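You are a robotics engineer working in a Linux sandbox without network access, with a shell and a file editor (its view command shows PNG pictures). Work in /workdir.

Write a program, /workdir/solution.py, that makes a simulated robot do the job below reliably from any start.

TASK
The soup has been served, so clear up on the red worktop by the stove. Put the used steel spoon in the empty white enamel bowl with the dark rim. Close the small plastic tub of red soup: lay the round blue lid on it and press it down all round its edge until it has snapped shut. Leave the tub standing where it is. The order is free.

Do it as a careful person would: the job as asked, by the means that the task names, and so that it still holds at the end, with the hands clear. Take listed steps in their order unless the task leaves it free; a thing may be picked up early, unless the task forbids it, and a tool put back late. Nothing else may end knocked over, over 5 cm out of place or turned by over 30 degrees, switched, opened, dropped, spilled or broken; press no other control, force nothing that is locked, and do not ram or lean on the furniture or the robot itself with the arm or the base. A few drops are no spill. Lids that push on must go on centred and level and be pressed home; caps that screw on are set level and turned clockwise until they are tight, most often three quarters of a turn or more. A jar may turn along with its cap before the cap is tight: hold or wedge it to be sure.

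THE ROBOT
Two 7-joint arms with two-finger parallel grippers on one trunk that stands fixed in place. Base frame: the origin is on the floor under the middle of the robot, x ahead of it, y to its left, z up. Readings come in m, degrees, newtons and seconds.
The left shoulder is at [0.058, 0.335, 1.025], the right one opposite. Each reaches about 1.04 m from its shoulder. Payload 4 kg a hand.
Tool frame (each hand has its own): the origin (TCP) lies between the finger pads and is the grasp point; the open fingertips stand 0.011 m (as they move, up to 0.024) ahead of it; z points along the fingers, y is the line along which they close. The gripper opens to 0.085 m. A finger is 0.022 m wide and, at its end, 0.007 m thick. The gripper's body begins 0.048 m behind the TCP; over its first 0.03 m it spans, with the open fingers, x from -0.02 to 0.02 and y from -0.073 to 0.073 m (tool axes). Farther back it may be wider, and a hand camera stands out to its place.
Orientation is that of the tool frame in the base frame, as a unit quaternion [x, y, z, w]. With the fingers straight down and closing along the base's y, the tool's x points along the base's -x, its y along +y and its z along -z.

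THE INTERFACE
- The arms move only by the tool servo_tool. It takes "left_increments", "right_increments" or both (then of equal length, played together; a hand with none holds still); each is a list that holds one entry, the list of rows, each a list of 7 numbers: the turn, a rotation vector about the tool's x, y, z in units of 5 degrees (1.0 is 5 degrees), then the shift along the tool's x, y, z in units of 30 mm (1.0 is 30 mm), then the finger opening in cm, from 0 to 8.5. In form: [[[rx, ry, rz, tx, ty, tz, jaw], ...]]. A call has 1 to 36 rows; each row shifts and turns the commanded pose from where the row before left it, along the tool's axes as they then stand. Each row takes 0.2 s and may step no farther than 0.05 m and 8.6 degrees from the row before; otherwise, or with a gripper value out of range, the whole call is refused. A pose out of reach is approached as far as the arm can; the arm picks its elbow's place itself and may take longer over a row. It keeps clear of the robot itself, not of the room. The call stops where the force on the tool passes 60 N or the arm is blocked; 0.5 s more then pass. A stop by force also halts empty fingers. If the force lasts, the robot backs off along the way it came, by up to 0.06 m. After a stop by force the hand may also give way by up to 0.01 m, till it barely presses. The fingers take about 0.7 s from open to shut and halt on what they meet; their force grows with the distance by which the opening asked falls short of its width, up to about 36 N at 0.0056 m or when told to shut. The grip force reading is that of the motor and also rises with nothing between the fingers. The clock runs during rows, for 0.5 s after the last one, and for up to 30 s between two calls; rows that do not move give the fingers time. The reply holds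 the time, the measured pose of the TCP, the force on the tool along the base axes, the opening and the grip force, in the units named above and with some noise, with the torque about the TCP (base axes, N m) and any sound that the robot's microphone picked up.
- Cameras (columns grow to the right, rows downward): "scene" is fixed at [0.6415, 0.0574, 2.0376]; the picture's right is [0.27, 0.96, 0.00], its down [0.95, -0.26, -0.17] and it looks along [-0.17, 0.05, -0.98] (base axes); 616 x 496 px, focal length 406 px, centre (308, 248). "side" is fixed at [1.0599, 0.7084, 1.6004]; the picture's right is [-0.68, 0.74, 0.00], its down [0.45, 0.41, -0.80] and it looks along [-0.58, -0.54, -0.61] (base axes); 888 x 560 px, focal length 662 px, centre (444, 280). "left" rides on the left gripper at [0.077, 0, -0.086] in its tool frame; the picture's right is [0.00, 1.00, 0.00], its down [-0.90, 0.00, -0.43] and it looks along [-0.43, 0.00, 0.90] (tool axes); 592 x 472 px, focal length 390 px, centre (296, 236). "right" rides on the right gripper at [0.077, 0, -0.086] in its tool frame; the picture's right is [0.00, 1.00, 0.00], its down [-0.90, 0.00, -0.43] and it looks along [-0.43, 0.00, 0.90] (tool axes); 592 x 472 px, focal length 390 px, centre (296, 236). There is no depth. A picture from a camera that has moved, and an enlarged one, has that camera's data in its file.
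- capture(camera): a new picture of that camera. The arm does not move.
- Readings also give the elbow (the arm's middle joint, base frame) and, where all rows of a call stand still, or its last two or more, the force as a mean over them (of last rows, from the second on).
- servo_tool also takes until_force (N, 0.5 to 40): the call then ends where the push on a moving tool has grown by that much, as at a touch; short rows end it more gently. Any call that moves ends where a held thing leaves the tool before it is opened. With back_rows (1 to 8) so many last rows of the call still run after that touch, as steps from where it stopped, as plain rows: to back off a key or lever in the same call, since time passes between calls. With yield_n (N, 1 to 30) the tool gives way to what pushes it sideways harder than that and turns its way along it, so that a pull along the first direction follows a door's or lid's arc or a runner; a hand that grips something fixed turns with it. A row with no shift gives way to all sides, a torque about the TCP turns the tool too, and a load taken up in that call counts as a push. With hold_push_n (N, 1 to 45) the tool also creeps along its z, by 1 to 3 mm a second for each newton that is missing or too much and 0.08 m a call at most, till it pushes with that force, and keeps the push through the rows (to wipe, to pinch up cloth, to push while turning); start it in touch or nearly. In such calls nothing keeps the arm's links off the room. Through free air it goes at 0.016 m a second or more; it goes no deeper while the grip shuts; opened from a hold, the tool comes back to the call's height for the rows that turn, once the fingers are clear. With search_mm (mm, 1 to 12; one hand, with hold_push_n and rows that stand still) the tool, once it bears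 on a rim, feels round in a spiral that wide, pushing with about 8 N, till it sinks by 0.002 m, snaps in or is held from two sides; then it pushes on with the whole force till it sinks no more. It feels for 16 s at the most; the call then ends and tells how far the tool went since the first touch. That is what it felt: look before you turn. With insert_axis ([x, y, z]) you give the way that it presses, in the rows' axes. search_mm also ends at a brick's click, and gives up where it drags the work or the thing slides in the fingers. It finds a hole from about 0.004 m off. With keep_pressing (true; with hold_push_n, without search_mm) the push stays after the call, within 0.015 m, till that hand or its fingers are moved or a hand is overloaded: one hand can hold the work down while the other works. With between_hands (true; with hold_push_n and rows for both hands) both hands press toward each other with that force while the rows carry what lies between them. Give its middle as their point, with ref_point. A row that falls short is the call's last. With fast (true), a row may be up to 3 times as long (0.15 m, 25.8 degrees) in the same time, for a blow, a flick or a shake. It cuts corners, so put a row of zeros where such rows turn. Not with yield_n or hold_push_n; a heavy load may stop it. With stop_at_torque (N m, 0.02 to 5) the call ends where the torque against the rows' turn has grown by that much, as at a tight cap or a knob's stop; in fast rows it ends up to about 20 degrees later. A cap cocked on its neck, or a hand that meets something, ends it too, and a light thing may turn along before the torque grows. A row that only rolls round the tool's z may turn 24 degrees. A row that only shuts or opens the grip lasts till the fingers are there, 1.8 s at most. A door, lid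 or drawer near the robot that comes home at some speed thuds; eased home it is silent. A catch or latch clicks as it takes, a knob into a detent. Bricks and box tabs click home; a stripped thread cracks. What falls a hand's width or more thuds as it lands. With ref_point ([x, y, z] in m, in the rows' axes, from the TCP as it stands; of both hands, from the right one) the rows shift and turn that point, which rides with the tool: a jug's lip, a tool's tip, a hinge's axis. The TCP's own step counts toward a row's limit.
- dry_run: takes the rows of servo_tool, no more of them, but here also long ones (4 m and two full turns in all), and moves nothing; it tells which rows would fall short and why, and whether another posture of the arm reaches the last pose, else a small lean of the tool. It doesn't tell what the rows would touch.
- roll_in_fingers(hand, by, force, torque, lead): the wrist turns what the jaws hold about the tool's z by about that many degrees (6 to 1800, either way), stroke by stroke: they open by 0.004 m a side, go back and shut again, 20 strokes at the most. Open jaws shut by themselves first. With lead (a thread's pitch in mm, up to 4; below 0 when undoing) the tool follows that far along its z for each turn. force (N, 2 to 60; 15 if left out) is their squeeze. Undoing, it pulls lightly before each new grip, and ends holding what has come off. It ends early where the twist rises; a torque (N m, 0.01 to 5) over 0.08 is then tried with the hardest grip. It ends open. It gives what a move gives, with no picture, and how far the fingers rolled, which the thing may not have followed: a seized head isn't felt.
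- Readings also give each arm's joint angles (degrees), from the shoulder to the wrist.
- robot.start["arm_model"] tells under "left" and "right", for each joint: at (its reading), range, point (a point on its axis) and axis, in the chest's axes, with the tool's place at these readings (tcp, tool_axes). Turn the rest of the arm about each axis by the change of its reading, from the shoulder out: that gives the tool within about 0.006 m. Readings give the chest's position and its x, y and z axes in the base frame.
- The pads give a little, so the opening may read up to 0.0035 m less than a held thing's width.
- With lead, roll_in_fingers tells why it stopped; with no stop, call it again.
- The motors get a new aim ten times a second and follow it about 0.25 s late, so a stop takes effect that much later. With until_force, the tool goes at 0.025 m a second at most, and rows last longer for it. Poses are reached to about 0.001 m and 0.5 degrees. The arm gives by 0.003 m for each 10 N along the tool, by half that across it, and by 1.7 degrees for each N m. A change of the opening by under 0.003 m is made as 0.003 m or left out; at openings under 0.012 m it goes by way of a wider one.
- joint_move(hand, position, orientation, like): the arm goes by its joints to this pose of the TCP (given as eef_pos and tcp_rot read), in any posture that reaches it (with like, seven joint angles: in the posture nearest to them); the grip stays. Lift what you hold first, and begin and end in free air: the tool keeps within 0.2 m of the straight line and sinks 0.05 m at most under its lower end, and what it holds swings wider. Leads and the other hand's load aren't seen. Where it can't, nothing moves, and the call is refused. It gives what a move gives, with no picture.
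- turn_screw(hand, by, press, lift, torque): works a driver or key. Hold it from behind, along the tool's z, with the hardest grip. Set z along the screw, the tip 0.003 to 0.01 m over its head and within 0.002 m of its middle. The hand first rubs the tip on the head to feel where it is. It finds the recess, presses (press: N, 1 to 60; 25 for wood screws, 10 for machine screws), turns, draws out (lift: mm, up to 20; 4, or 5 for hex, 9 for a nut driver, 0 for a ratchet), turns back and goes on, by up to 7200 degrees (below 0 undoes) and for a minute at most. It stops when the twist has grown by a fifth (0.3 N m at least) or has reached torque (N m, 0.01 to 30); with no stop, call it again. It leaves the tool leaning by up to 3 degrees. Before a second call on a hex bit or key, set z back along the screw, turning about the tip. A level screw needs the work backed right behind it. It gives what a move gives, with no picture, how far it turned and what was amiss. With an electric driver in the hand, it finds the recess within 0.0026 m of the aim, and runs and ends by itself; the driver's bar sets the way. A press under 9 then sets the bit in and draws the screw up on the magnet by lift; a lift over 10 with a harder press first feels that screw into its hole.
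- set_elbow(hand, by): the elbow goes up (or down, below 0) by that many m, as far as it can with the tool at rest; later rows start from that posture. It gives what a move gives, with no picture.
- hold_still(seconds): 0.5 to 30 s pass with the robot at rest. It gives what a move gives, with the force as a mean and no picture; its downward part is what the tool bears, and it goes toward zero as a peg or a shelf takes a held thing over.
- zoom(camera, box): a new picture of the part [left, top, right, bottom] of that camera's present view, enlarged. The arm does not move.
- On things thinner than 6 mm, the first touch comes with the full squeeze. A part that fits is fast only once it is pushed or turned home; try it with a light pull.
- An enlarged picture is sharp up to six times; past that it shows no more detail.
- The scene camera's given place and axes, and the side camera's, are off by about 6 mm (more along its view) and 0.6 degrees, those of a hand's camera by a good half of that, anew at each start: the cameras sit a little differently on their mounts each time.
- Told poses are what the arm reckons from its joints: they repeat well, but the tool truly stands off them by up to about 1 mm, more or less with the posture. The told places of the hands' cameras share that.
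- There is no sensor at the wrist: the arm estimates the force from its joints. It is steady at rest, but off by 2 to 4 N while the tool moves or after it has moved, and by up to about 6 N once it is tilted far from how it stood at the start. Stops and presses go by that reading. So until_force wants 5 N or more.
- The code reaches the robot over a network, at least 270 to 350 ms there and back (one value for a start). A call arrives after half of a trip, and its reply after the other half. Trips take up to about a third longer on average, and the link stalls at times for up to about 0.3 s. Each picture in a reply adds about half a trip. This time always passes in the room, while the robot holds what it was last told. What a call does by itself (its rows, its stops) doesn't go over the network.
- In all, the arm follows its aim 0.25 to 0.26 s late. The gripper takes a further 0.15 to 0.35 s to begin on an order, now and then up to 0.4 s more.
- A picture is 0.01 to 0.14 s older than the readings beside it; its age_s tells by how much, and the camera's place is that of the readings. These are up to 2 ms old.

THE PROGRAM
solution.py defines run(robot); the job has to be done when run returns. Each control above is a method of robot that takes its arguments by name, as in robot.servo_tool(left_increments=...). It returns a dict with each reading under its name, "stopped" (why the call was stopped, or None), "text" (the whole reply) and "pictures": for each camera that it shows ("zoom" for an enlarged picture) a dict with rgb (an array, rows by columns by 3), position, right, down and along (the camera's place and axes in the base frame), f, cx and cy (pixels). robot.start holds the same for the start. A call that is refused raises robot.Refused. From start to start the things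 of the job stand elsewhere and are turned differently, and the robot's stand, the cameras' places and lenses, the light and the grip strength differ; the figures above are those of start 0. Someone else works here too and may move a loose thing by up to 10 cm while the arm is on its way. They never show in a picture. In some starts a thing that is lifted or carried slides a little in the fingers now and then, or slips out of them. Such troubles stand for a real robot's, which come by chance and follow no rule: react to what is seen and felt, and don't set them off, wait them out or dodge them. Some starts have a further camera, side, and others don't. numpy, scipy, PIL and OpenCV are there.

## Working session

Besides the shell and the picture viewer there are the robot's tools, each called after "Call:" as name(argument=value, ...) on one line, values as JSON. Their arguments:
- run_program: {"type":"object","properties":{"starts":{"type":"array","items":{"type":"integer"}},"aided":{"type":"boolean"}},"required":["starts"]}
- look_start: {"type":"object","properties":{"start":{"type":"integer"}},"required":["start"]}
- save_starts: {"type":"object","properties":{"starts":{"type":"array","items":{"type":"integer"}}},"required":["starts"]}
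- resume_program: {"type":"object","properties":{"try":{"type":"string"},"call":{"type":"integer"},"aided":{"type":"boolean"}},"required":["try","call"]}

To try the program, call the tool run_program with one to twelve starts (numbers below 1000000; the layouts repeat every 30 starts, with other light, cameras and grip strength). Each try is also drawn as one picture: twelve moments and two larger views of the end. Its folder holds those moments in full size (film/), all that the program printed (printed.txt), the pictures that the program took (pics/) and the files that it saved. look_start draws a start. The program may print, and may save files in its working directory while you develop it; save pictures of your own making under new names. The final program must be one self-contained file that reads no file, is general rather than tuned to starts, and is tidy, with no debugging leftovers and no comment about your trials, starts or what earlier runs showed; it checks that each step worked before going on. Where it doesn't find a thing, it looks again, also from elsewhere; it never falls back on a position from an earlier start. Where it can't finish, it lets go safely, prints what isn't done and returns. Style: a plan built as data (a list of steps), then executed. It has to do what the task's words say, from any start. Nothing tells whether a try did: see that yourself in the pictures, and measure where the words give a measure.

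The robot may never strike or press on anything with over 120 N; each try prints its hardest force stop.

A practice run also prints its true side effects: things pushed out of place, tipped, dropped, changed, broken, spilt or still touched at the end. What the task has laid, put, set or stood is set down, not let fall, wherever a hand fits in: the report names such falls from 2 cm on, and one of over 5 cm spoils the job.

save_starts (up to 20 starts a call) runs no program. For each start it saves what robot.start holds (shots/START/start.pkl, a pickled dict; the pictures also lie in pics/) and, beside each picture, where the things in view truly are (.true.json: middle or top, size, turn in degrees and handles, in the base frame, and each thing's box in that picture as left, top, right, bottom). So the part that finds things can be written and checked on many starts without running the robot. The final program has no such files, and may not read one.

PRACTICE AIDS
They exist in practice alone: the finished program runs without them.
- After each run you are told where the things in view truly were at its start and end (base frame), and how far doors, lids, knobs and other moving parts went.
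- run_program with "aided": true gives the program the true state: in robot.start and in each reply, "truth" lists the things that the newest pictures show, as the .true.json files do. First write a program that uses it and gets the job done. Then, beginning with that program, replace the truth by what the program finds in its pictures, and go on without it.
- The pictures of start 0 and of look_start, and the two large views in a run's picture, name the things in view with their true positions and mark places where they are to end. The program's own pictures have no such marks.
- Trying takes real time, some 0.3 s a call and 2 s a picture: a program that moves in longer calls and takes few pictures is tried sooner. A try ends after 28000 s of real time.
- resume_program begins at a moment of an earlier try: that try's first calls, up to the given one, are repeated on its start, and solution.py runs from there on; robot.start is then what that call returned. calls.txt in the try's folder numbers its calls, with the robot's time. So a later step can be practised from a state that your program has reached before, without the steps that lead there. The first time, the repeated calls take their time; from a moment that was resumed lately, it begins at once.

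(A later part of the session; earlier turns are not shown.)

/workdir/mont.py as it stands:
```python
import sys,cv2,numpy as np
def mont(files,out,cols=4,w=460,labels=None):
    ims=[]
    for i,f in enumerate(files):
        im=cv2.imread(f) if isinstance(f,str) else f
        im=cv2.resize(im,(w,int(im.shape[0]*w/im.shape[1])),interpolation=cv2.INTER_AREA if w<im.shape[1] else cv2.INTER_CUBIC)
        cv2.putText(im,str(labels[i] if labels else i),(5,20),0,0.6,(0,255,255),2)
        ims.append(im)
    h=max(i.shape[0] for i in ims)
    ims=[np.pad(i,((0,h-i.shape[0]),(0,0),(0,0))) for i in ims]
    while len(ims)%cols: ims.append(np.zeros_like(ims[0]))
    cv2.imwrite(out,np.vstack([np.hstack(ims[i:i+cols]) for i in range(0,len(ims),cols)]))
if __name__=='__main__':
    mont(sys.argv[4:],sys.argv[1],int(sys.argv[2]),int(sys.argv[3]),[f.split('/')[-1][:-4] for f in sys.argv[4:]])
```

View /workdir/tmp/m1.png

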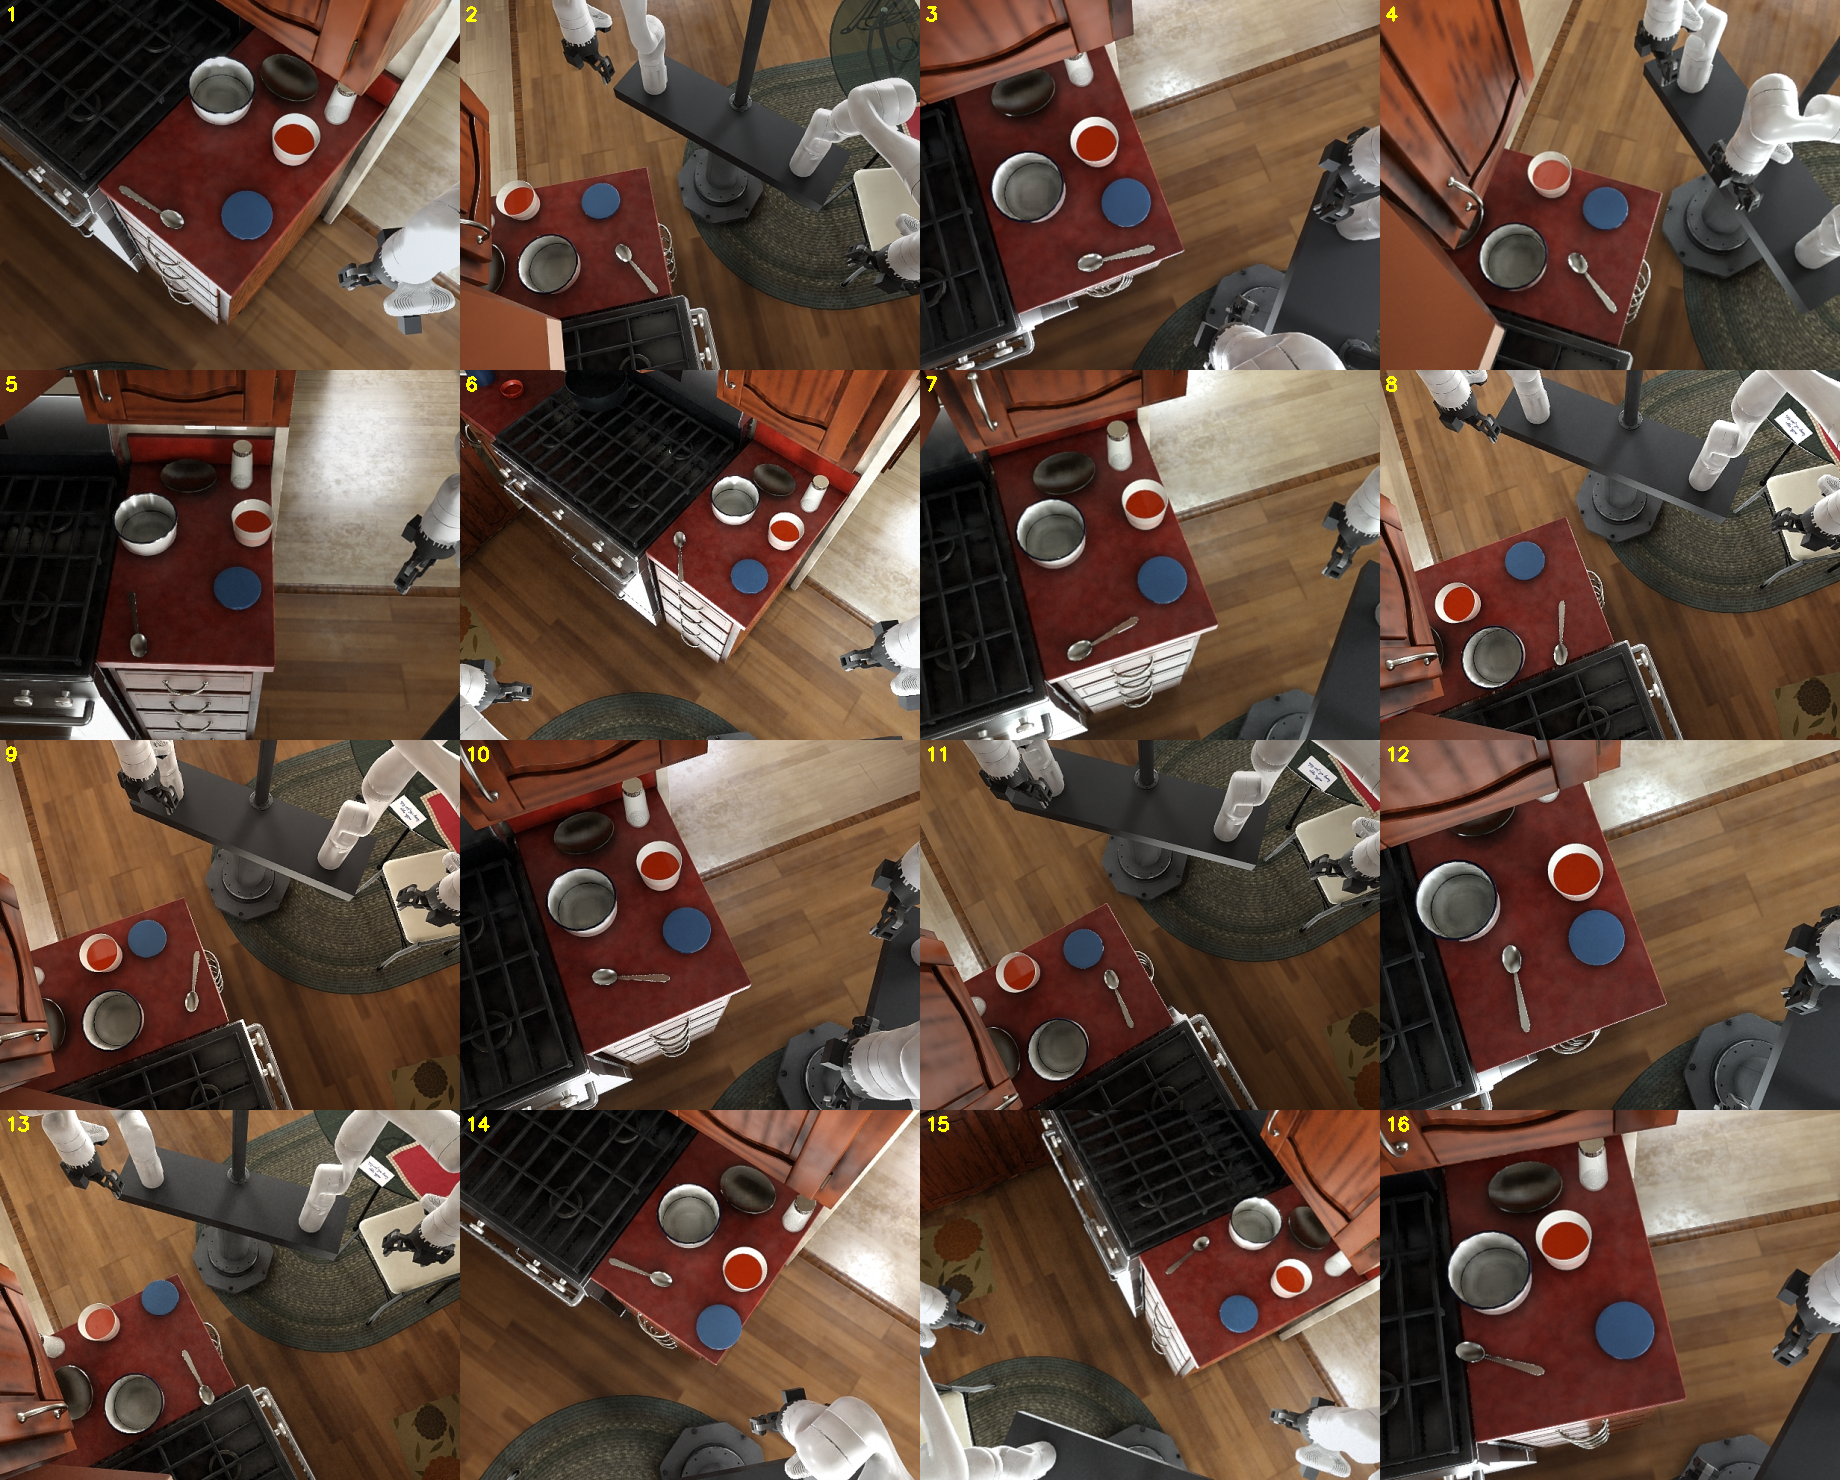

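View /workdir/tmp/m2.png

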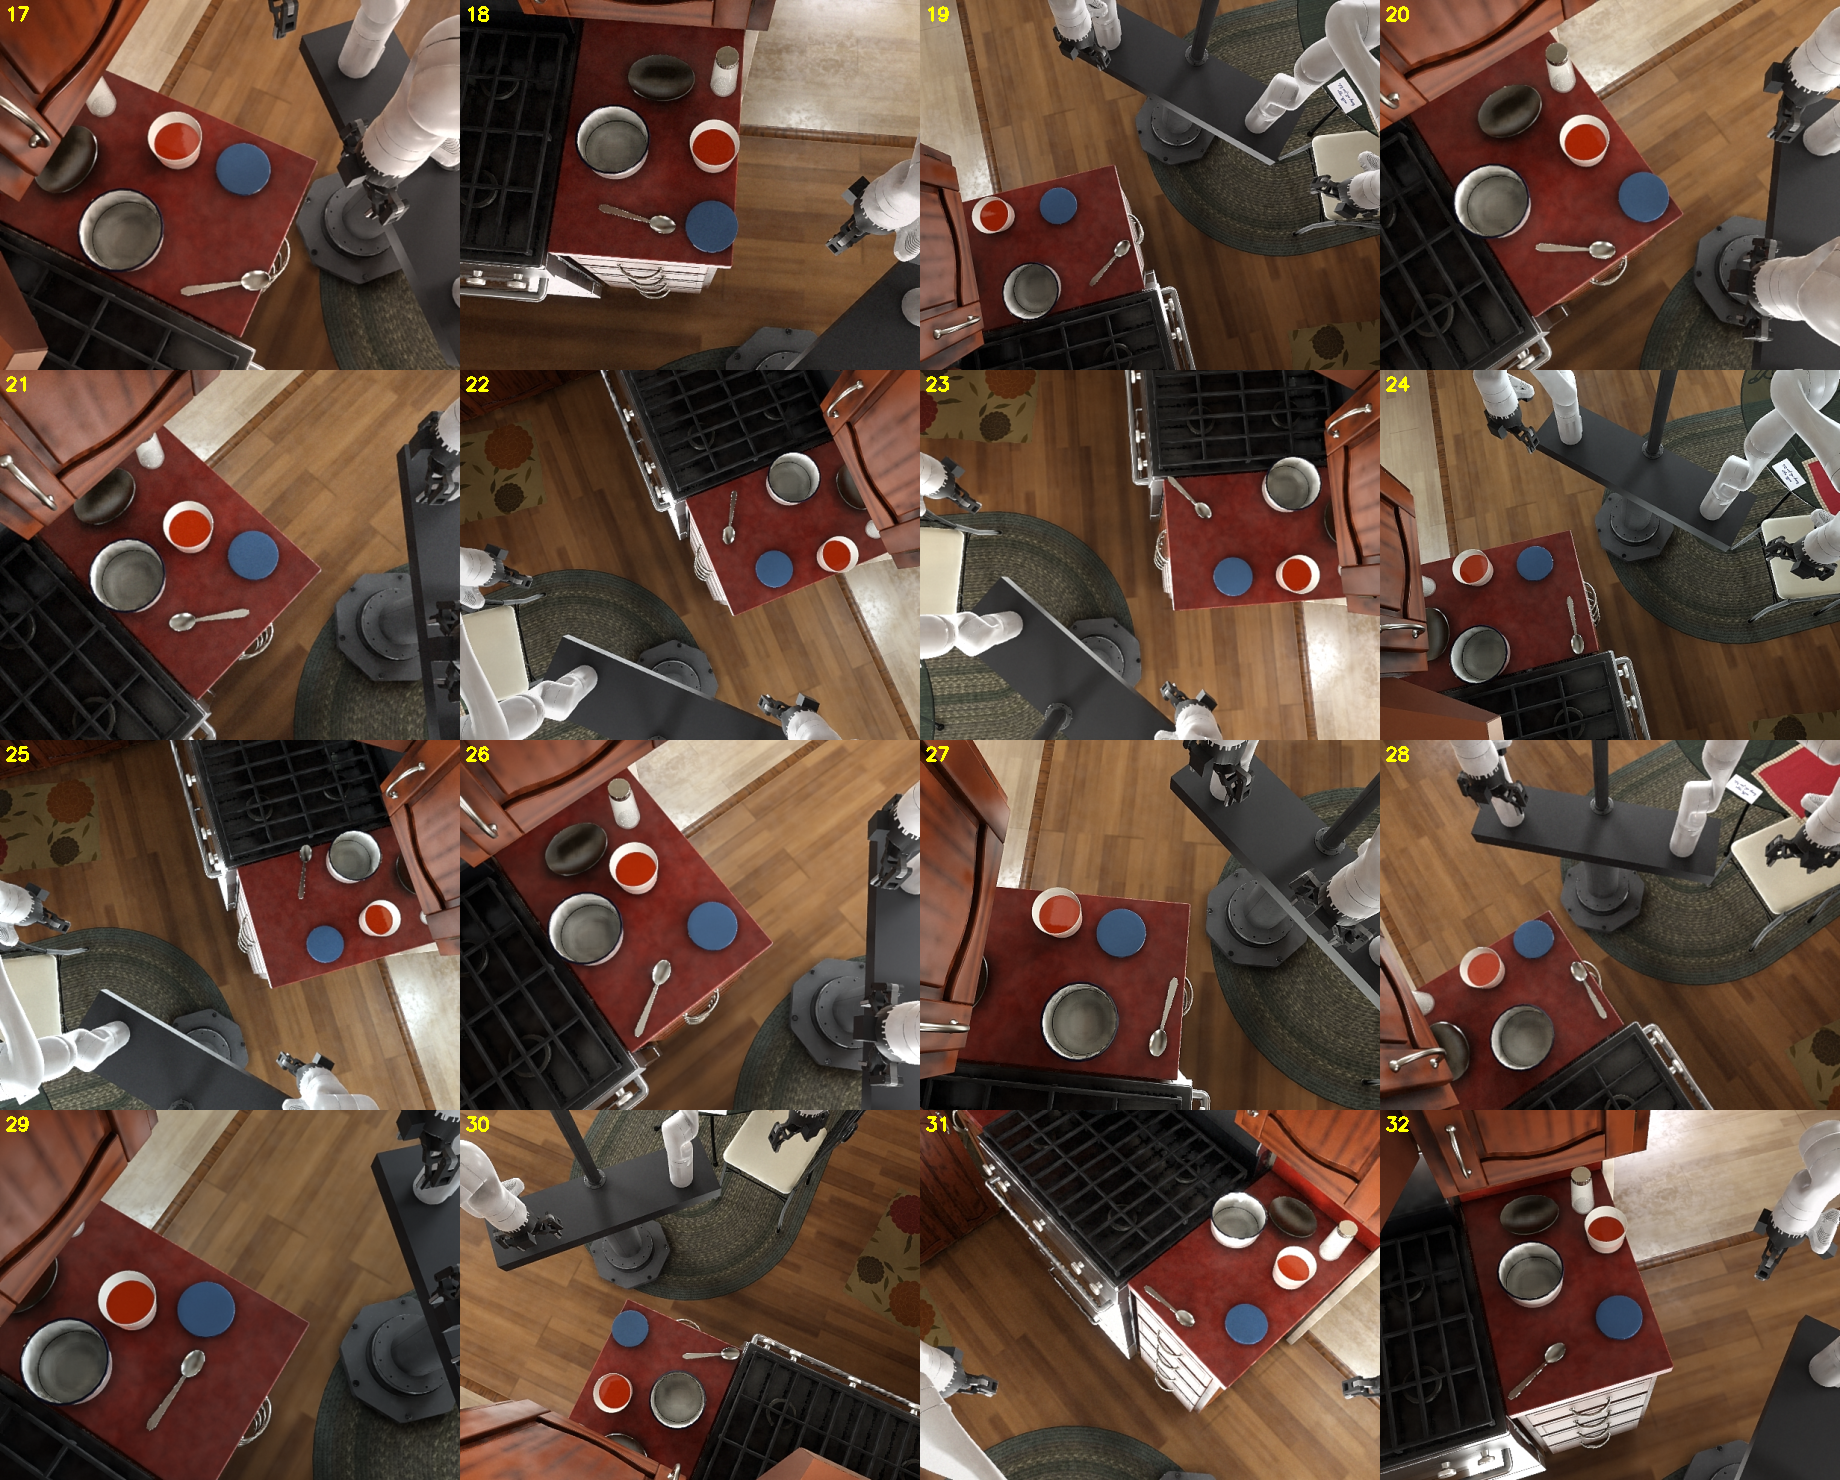

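```bash
cd /workdir; cat > lib0.py <<'E'
import numpy as np, cv2, pickle
from scipy.spatial.transform import Rotation as Rot
def unit(v):
    v=np.asarray(v,float); return v/np.linalg.norm(v)
def frame(z,y):
    z=unit(z); y=unit(np.asarray(y,float)-np.dot(y,z)*z); return np.column_stack([np.cross(y,z),y,z])
def tilt_frame(az,pitch,roll=0):
    # fingers point toward azimuth az, pitch degrees from straight down; roll about own z
    R0=np.array([[-1,0,0],[0,1,0],[0,0,-1.]])
    return Rot.from_euler('z',az,degrees=True).as_matrix()@Rot.from_euler('y',-pitch,degrees=True).as_matrix()@R0@Rot.from_euler('z',roll,degrees=True).as_matrix()
class B:
    def __init__(s,robot):
        s.r=robot; s.last=robot.start; s.jaw={'left':8.5,'right':8.5}; s.n=0
    def pose(s,h): return np.array(s.last[h+'_eef_pos']),Rot.from_quat(s.last[h+'_tcp_rot']).as_matrix()
    def rows(s,h,ways,step=0.04,turn=8,n=None):
        p,R=s.pose(h); out=[]
        for w in ways:
            q,S=np.array(w[0],float),w[1]; jaw=w[2] if len(w)>2 else s.jaw[h]
            rv=Rot.from_matrix(R.T@S).as_rotvec()
            k=n or max(1,int(np.ceil(max(np.linalg.norm(q-p)/step,np.degrees(np.linalg.norm(rv))/turn))))
            d=(q-p)/k; dR=Rot.from_rotvec(rv/k).as_matrix()
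            for i in range(k):
                out.append([*(np.degrees(rv/k)/5),*(R.T@d/0.03),jaw]); R=R@dR
            p=q; s.jaw[h]=jaw
        return [[float(x) for x in r] for r in out]
    def go(s,h,ways,step=0.04,turn=8,**kw):
        rows=s.rows(h,ways,step,turn)
        for i in range(0,len(rows),36):
            s.last=s.r.servo_tool(**{h+'_increments':[rows[i:i+36]]},**kw)
            if s.last['stopped']: print('STOP',s.last['stopped']); break
        p,R=s.pose(h)
        print('go',h,np.round(ways[-1][0],4),'err',np.round((p-ways[-1][0])*1000,1),round(np.degrees(Rot.from_matrix(R.T@ways[-1][1]).magnitude()),2),s.last[h+'_joint angles'],s.last[h+'_force'],list(s.last.get('pictures',{})))
        return s.last
    def truth(s):
        t=s.r.start['truth']
        return {x['name']:x for x in (t['things'] if isinstance(t,dict) else t)}
def proj(c,P):
    d=np.asarray(P,float)-c['position']; z=d@c['along']
    return np.stack([c['cx']+c['f']*(d@c['right'])/z,c['cy']+c['f']*(d@c['down'])/z],-1)
E
cat lib0.py > solution.py; cat >> solution.py <<'E'
def run(robot):
    b=B(robot); print(robot.start['truth'])
    T=b.truth()
    lid=np.array(T['soup tub lid']['centre']); tub=np.array(T['soup tub']['centre']); sp=np.array(T['spoon']['centre']); bowl=np.array(T['enamel bowl']['centre'])
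    def zoomat(cam,P,r):
        c=robot.capture(camera=cam)['pictures'][cam]
        u=proj(c,P); k=r*c['f']/((P-c['position'])@c['along'])
        H,W=c['rgb'].shape[:2]
        z=robot.zoom(camera=cam,box=[int(max(0,u[0]-k)),int(max(0,u[1]-k)),int(min(W,u[0]+k)),int(min(H,u[1]+k))])
        print(z['text']); print({a:(v.shape if a=='rgb' else v) for a,v in z['pictures']['zoom'].items()})
    for P,r in ((lid,.08),(tub,.08),(sp,.11),(bowl,.11)):
        zoomat('side',P,r)
    r=b.go('right',[([0.6,-0.06,1.15],tilt_frame(10,0))]); print(r['text'])
    robot.capture(camera='right')
    r=b.go('right',[(lid+[-0.02,0,0.07],tilt_frame(10,0))])
    robot.capture(camera='right')
    r=b.go('right',[(lid+[-0.12,-0.05,0.1],tilt_frame(20,50))])
    r=b.go('right',[(lid+[-0.12,-0.05,0.0],tilt_frame(20,90))])
    zoomat('right',lid,0.08)
    zoomat('right',tub,0.08)
    robot.capture(camera='scene')
E
```

```text
(no output)
```

Call:
run_program(starts=[0], aided=true)

```text
start 0: the program ran to its end; ended at 19 s after 19 calls; force stops 0; side effects: none; picture: runs/003_start0/film.png
truly, at the start (base frame, m): spoon middle [0.765, 0.171, 0.914], turned 73.0 degrees; enamel bowl middle [0.849, 0.031, 0.953], turned -49.0 degrees; soup tub middle [0.765, -0.14, 0.945], turned -85.0 degrees; soup tub lid middle [0.597, -0.039, 0.915], turned -135.0 degrees
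truly, at the end (base frame, m): spoon middle [0.765, 0.171, 0.914], turned 73.0 degrees; enamel bowl middle [0.849, 0.031, 0.953], turned -49.0 degrees; soup tub middle [0.765, -0.14, 0.945], turned -85.0 degrees; soup tub lid middle [0.597, -0.039, 0.915], turned -135.0 degrees; stove-side top drawer middle [0.796, -0.014, 0.768], slid to 0.0 (shut 0.0, open 0.41); sugar shaker middle [0.841, -0.29, 0.977], turned -135.0 degrees; shaker cap middle [0.841, -0.29, 1.04], turned -135.0 degrees
truly, parts that move: stove-side top drawer slides from 0 (shut) to 410 (open) mm: 0 at the start, 0 to 0 on the way, 0 at the end; stove-side second drawer slides from 0 (shut) to 410 (open) mm: 0 at the start, 0 to 0 on the way, 0 at the end
([-0.6777,  0.7353,  0.    ]), 'down': array([ 0.4459,  0.411 , -0.7952]), 'along': array([-0.5847, -0.5389, -0.6064]), 'f': 2232.3, 'cx': 943.3, 'cy': -209.2, 'age_s': 0.1, 'rgb': (560, 888, 3)}
3.39 times; it has an f, cx and cy of its own
{'position': array([1.0599, 0.7084, 1.6004]), 'right': array([-0.6777,  0.7353,  0.    ]), 'down': array([ 0.4459,  0.411 , -0.7952]), 'along': array([-0.5847, -0.5389, -0.6064]), 'f': 2245.8, 'cx': 1351.9, 'cy': -81.5, 'age_s': 0.082, 'rgb': (560, 888, 3)}
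go right [ 0.6  -0.06  1.15] err [-18.9  -5.9   1. ] 0.99 [26.3, 46.3, -2.8, 16.3, 2.2, 117.1, 161.9] [-0.2, 0.2, -0.4] []
time: 7.1
left_eef_pos: [0.32, 0.564, 1.2106]
left_tcp_rot: [0.0, 1.0, 0.0, 0.0]
left_force: [-0.3, 0.8, 0.6]
left_torque: [-0.07, -0.06, -0.15]
left_finger_gap: 0.0853
left_grip_force: 0.0
left_joint angles: [-19.3, 5.9, 27.1, 70.5, -2.8, 104.2, -134.4]
left_elbow: [0.102, 0.3511, 1.443]
right_eef_pos: [0.5811, -0.0659, 1.151]
right_tcp_rot: [-0.079, 0.997, 0.002, 0.002]
right_force: [-0.2, 0.2, -0.4]
right_torque: [-0.01, -0.02, -0.06]
right_finger_gap: 0.0853
right_grip_force: 0.1
right_joint angles: [26.3, 46.3, -2.8, 16.3, 2.2, 117.1, 161.9]
right_elbow: [0.3349, -0.2, 1.316]
right hand out of reach, approached as far as the arm can: row 7 (row 7: joint 6 at its end (1 is at the shoulder); short by 0.019 m and 1.0 degrees)
right joints allow a turn about the tool's z of: [340.0, -10.0]
chest position: [0.0, -0.0, 1.0251]
chest axes: [[1.0, 0.0, 0.0], [0.0, 1.0, 0.0], [0.0, 0.0, 1.0]]
go right [ 0.577 -0.039  0.985] err [-0.3  0.   0.9] 0.15 [28.4, 42.2, -2.0, 55.4, 1.3, 82.5, 160.0] [0.6, -2.0, -0.1] []
go right [ 0.477 -0.089  1.015] err [ 0.5 -0.8 -1.1] 0.2 [49.7, 5.0, 11.2, 132.3, 112.0, 14.7, 54.5] [1.6, -1.7, -1.9] []
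go right [ 0.477 -0.089  0.915] err [ 0.9 -0.2 68.5] 27.37 [23.0, 19.2, -23.8, 145.1, 145.7, 51.4, 18.3] [0.3, -0.3, -1.2] []
1.83 times; it has an f, cx and cy of its own
{'position': array([ 0.3726, -0.1273,  0.9555]), 'right': array([-0.3483,  0.9374, -0.0047]), 'down': array([0.0284, 0.0156, 0.9994]), 'along': array([ 0.9369,  0.348 , -0.032 ]), 'f': 712.8, 'cx': 282.3, 'cy': 333.0, 'age_s': 0.096, 'rgb': (472, 592, 3)}
2.74 times; it has an f, cx and cy of its own
{'position': array([ 0.3726, -0.1272,  0.9556]), 'right': array([-0.3483,  0.9374, -0.0046]), 'down': array([0.0281, 0.0154, 0.9995]), 'along': array([ 0.9369,  0.348 , -0.0317]), 'f': 1069.2, 'cx': 733.7, 'cy': 236.0, 'age_s': 0.085, 'rgb': (472, 592, 3)}
```

```bash
cd /workdir; ls runs/003_start0 runs/003_start0/pics; cat runs/003_start0/calls.txt | cut -c1-200; head -c 1500 runs/003_start0/printed.txt; python3 mont.py tmp/m.png 3 600 $(ls runs/003_start0/pics/*zoom*.png) $(ls runs/003_start0/pics/*right.png | tail -n +2)
```

```text
runs/003_start0:
calls.txt
film
film.png
pics
printed.txt
solution.py

runs/003_start0/pics:
000_left.json
000_left.png
000_right.json
000_right.png
000_scene.json
000_scene.png
000_side.json
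000_side.png
001_side.json
001_side.png
002_zoom.json
002_zoom.png
003_side.json
003_side.png
004_zoom.json
004_zoom.png
005_side.json
005_side.png
006_zoom.json
006_zoom.png
007_side.json
007_side.png
008_zoom.json
008_zoom.png
011_right.json
011_right.png
013_right.json
013_right.png
017_right.json
017_right.png
018_zoom.json
018_zoom.png
019_right.json
019_right.png
020_zoom.json
020_zoom.png
021_scene.json
021_scene.png
1 0.4 s capture
2 1.0 s zoom
3 1.5 s capture
4 2.1 s zoom
5 2.7 s capture
6 3.2 s zoom
7 3.8 s capture
8 4.4 s zoom
9 7.1 s servo_tool
10 7.4 s capture
11 9.6 s servo_tool
12 10.0 s capture
13 13.9 s servo_tool
14 16.2 s servo_tool
15 16.6 s capture
16 17.1 s zoom
17 17.6 s capture
18 18.2 s zoom
19 18.7 s capture
[{'name': 'spoon', 'centre': [0.765, 0.171, 0.914], 'size': [0.18, 0.038, 0.009], 'yaw': 73.0, 'tilt': 0, 'foot_top_z': [0.91, 0.919]}, {'name': 'enamel bowl', 'centre': [0.849, 0.031, 0.953], 'size': [0.16, 0.156, 0.085], 'yaw': -49.0, 'tilt': 0, 'foot_top_z': [0.91, 0.995]}, {'name': 'soup tub', 'centre': [0.765, -0.14, 0.945], 'size': [0.11, 0.11, 0.07], 'yaw': -85.0, 'tilt': 0, 'foot_top_z': [0.91, 0.98]}, {'name': 'soup tub lid', 'centre': [0.597, -0.039, 0.915], 'size': [0.119, 0.116, 0.01], 'yaw': -135.0, 'tilt': 0, 'foot_top_z': [0.91, 0.92]}]
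5.77 times; it has an f, cx and cy of its own
{'position': array([1.0599, 0.7084, 1.6004]), 'right': array([-0.6777,  0.7353,  0.    ]), 'down': array([ 0.4459,  0.411 , -0.7952]), 'along': array([-0.5847, -0.5389, -0.6064]), 'f': 3820.2, 'cx': 1272.5, 'cy': 173.2, 'age_s': 0.098, 'rgb': (560, 888, 3)}
5.44 times; it has an f, cx and cy of its own
{'position': array([1.0599, 0.7084, 1.6004]), 'right': array([-0.6777,  0.7353,  0.    ]), 'down': array([ 0.4459,  0.411 , -0.7952]), 'along': array([-0.5847, -0.5389, -0.6064]), 'f': 3597.7, 'cx': 1931.0, 'cy': 141.4, 'age_s': 0.094, 'rgb': (560, 888, 3)}
3.37 times; it has an f, cx and cy of its own
{'position': array([1.0599, 0.7084, 1.6004]), 'right': array([-0.6777,  0.7353,  0.    ]), 'down': array([ 0.4459,  0.411 , -0.7952]), 'along': array([-0.5847, -0.5389, -0.6064]), 'f': 2232.3, 'cx': 943.3, 'cy': -209.2, 'age_s': 0.1, 'rgb': (560, 888, 3)}
3.39 times; it has an f, cx and 
```

View /workdir/tmp/m.png

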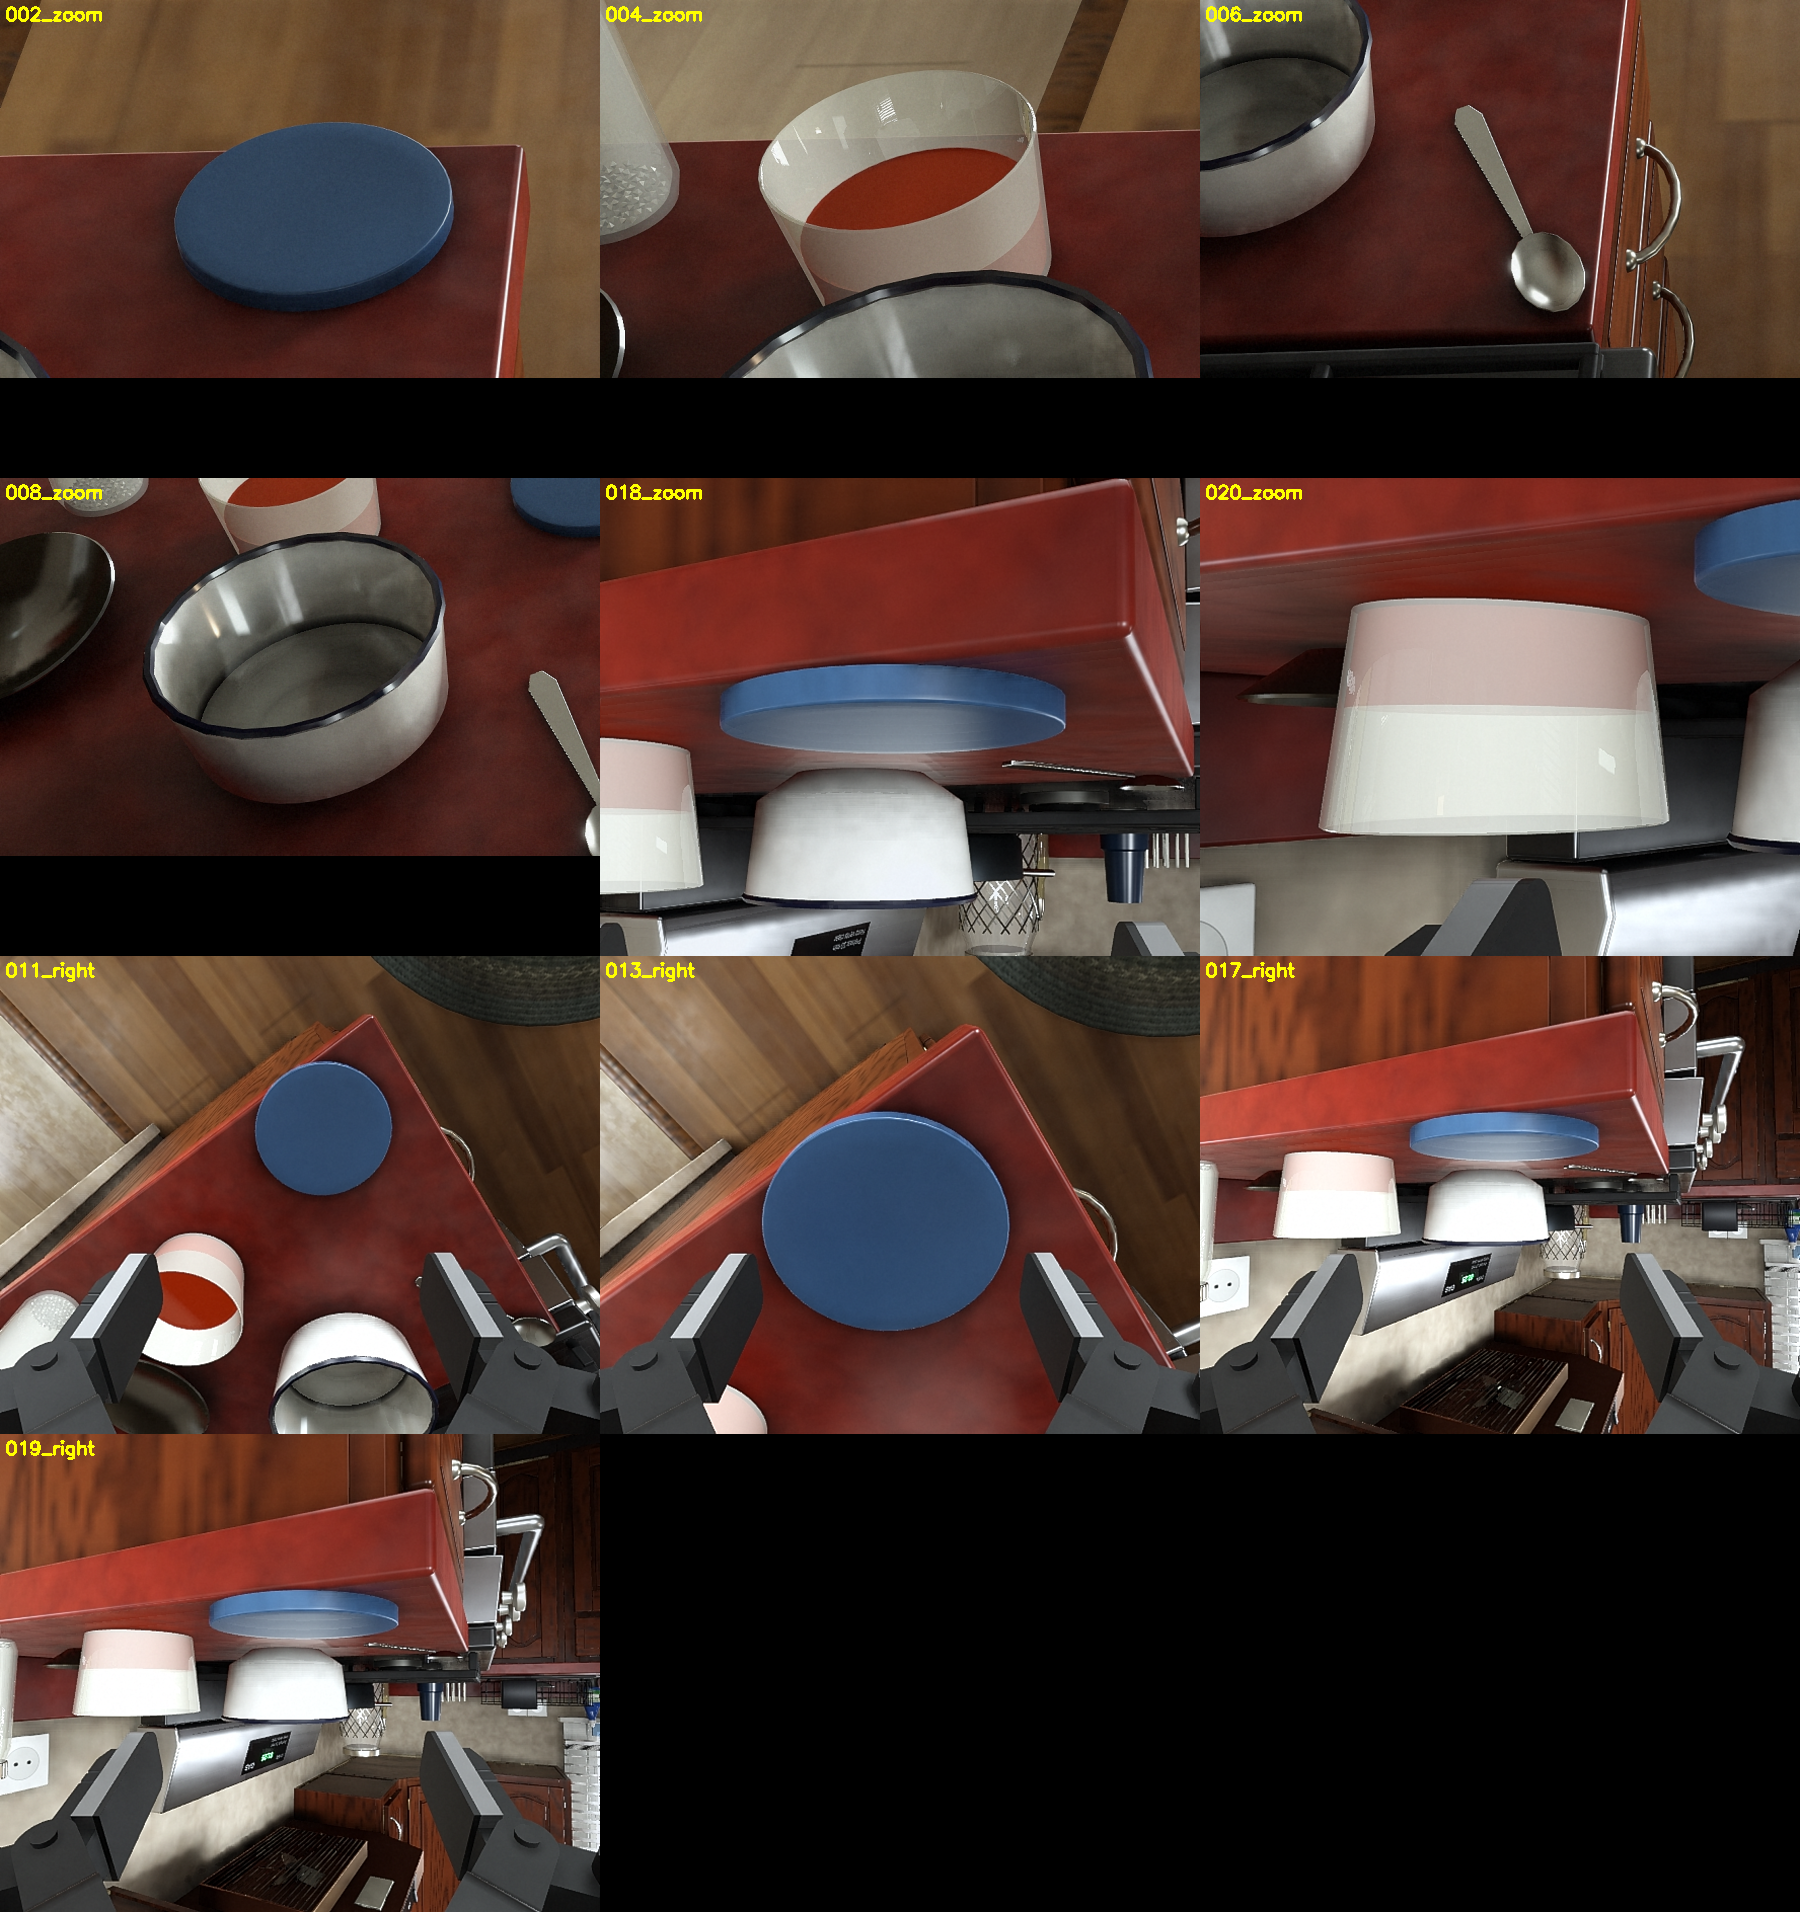

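```bash
cd /workdir; cat > dev.py <<'E'
import numpy as np, cv2, pickle, json, glob
from lib0 import *
from mont import mont
def load(path):
    c={k:(np.array(v) if isinstance(v,list) else v) for k,v in json.load(open(path[:-4]+'.json')).items()}
    c['rgb']=cv2.imread(path)[...,::-1].copy(); return c
def start(s): return pickle.load(open(f'shots/{s}/start.pkl','rb'))
def truth(s):
    T={}
    for k in (s%30,s%30+30,s):
        for f in glob.glob(f'shots/{k}/pics/*.true.json'):
            for t in json.load(open(f))['things']: T[t['name']]=t
    return T
def back(c,uv,z):
    uv=np.asarray(uv,float)
    d=c['along']+((uv[...,:1]-c['cx'])*c['right']+(uv[...,1:]-c['cy'])*c['down'])/c['f']
    return c['position']+d*((z-c['position'][2])/d[...,2:])
def rect(c,z=0.91,x=(0.35,1.25),y=(-0.55,0.4),res=0.002):
    X,Y=np.meshgrid(np.arange(x[1],x[0],-res),np.arange(y[1],y[0],-res),indexing='ij')
    uv=proj(c,np.stack([X,Y,np.full_like(X,z)],-1)).astype(np.float32)
    return cv2.remap(c['rgb'],uv[...,0]-.5,uv[...,1]-.5,cv2.INTER_LINEAR)
E
python3 -c "
from dev import *
ims=[]
S=[0,1,2,3,4,5,6,12,15,17,23,29]
for s in S:
    im=rect(start(s)['pictures']['scene'])[...,::-1].copy()
    for k in range(4,13): cv2.line(im,(0,int((1.25-k/10)/.002)),(8,int((1.25-k/10)/.002)),(255,255,255))
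    cv2.line(im,(200,0),(200,10),(255,255,255))
    ims.append(im)
mont(ims,'tmp/m.png',4,475,S)
mont([f'shots/{s}/pics/000_side.png' for s in (1,2,3,4,5,6)],'tmp/m2.png',3,600,[1,2,3,4,5,6])
"
```

```text
(no output)
```

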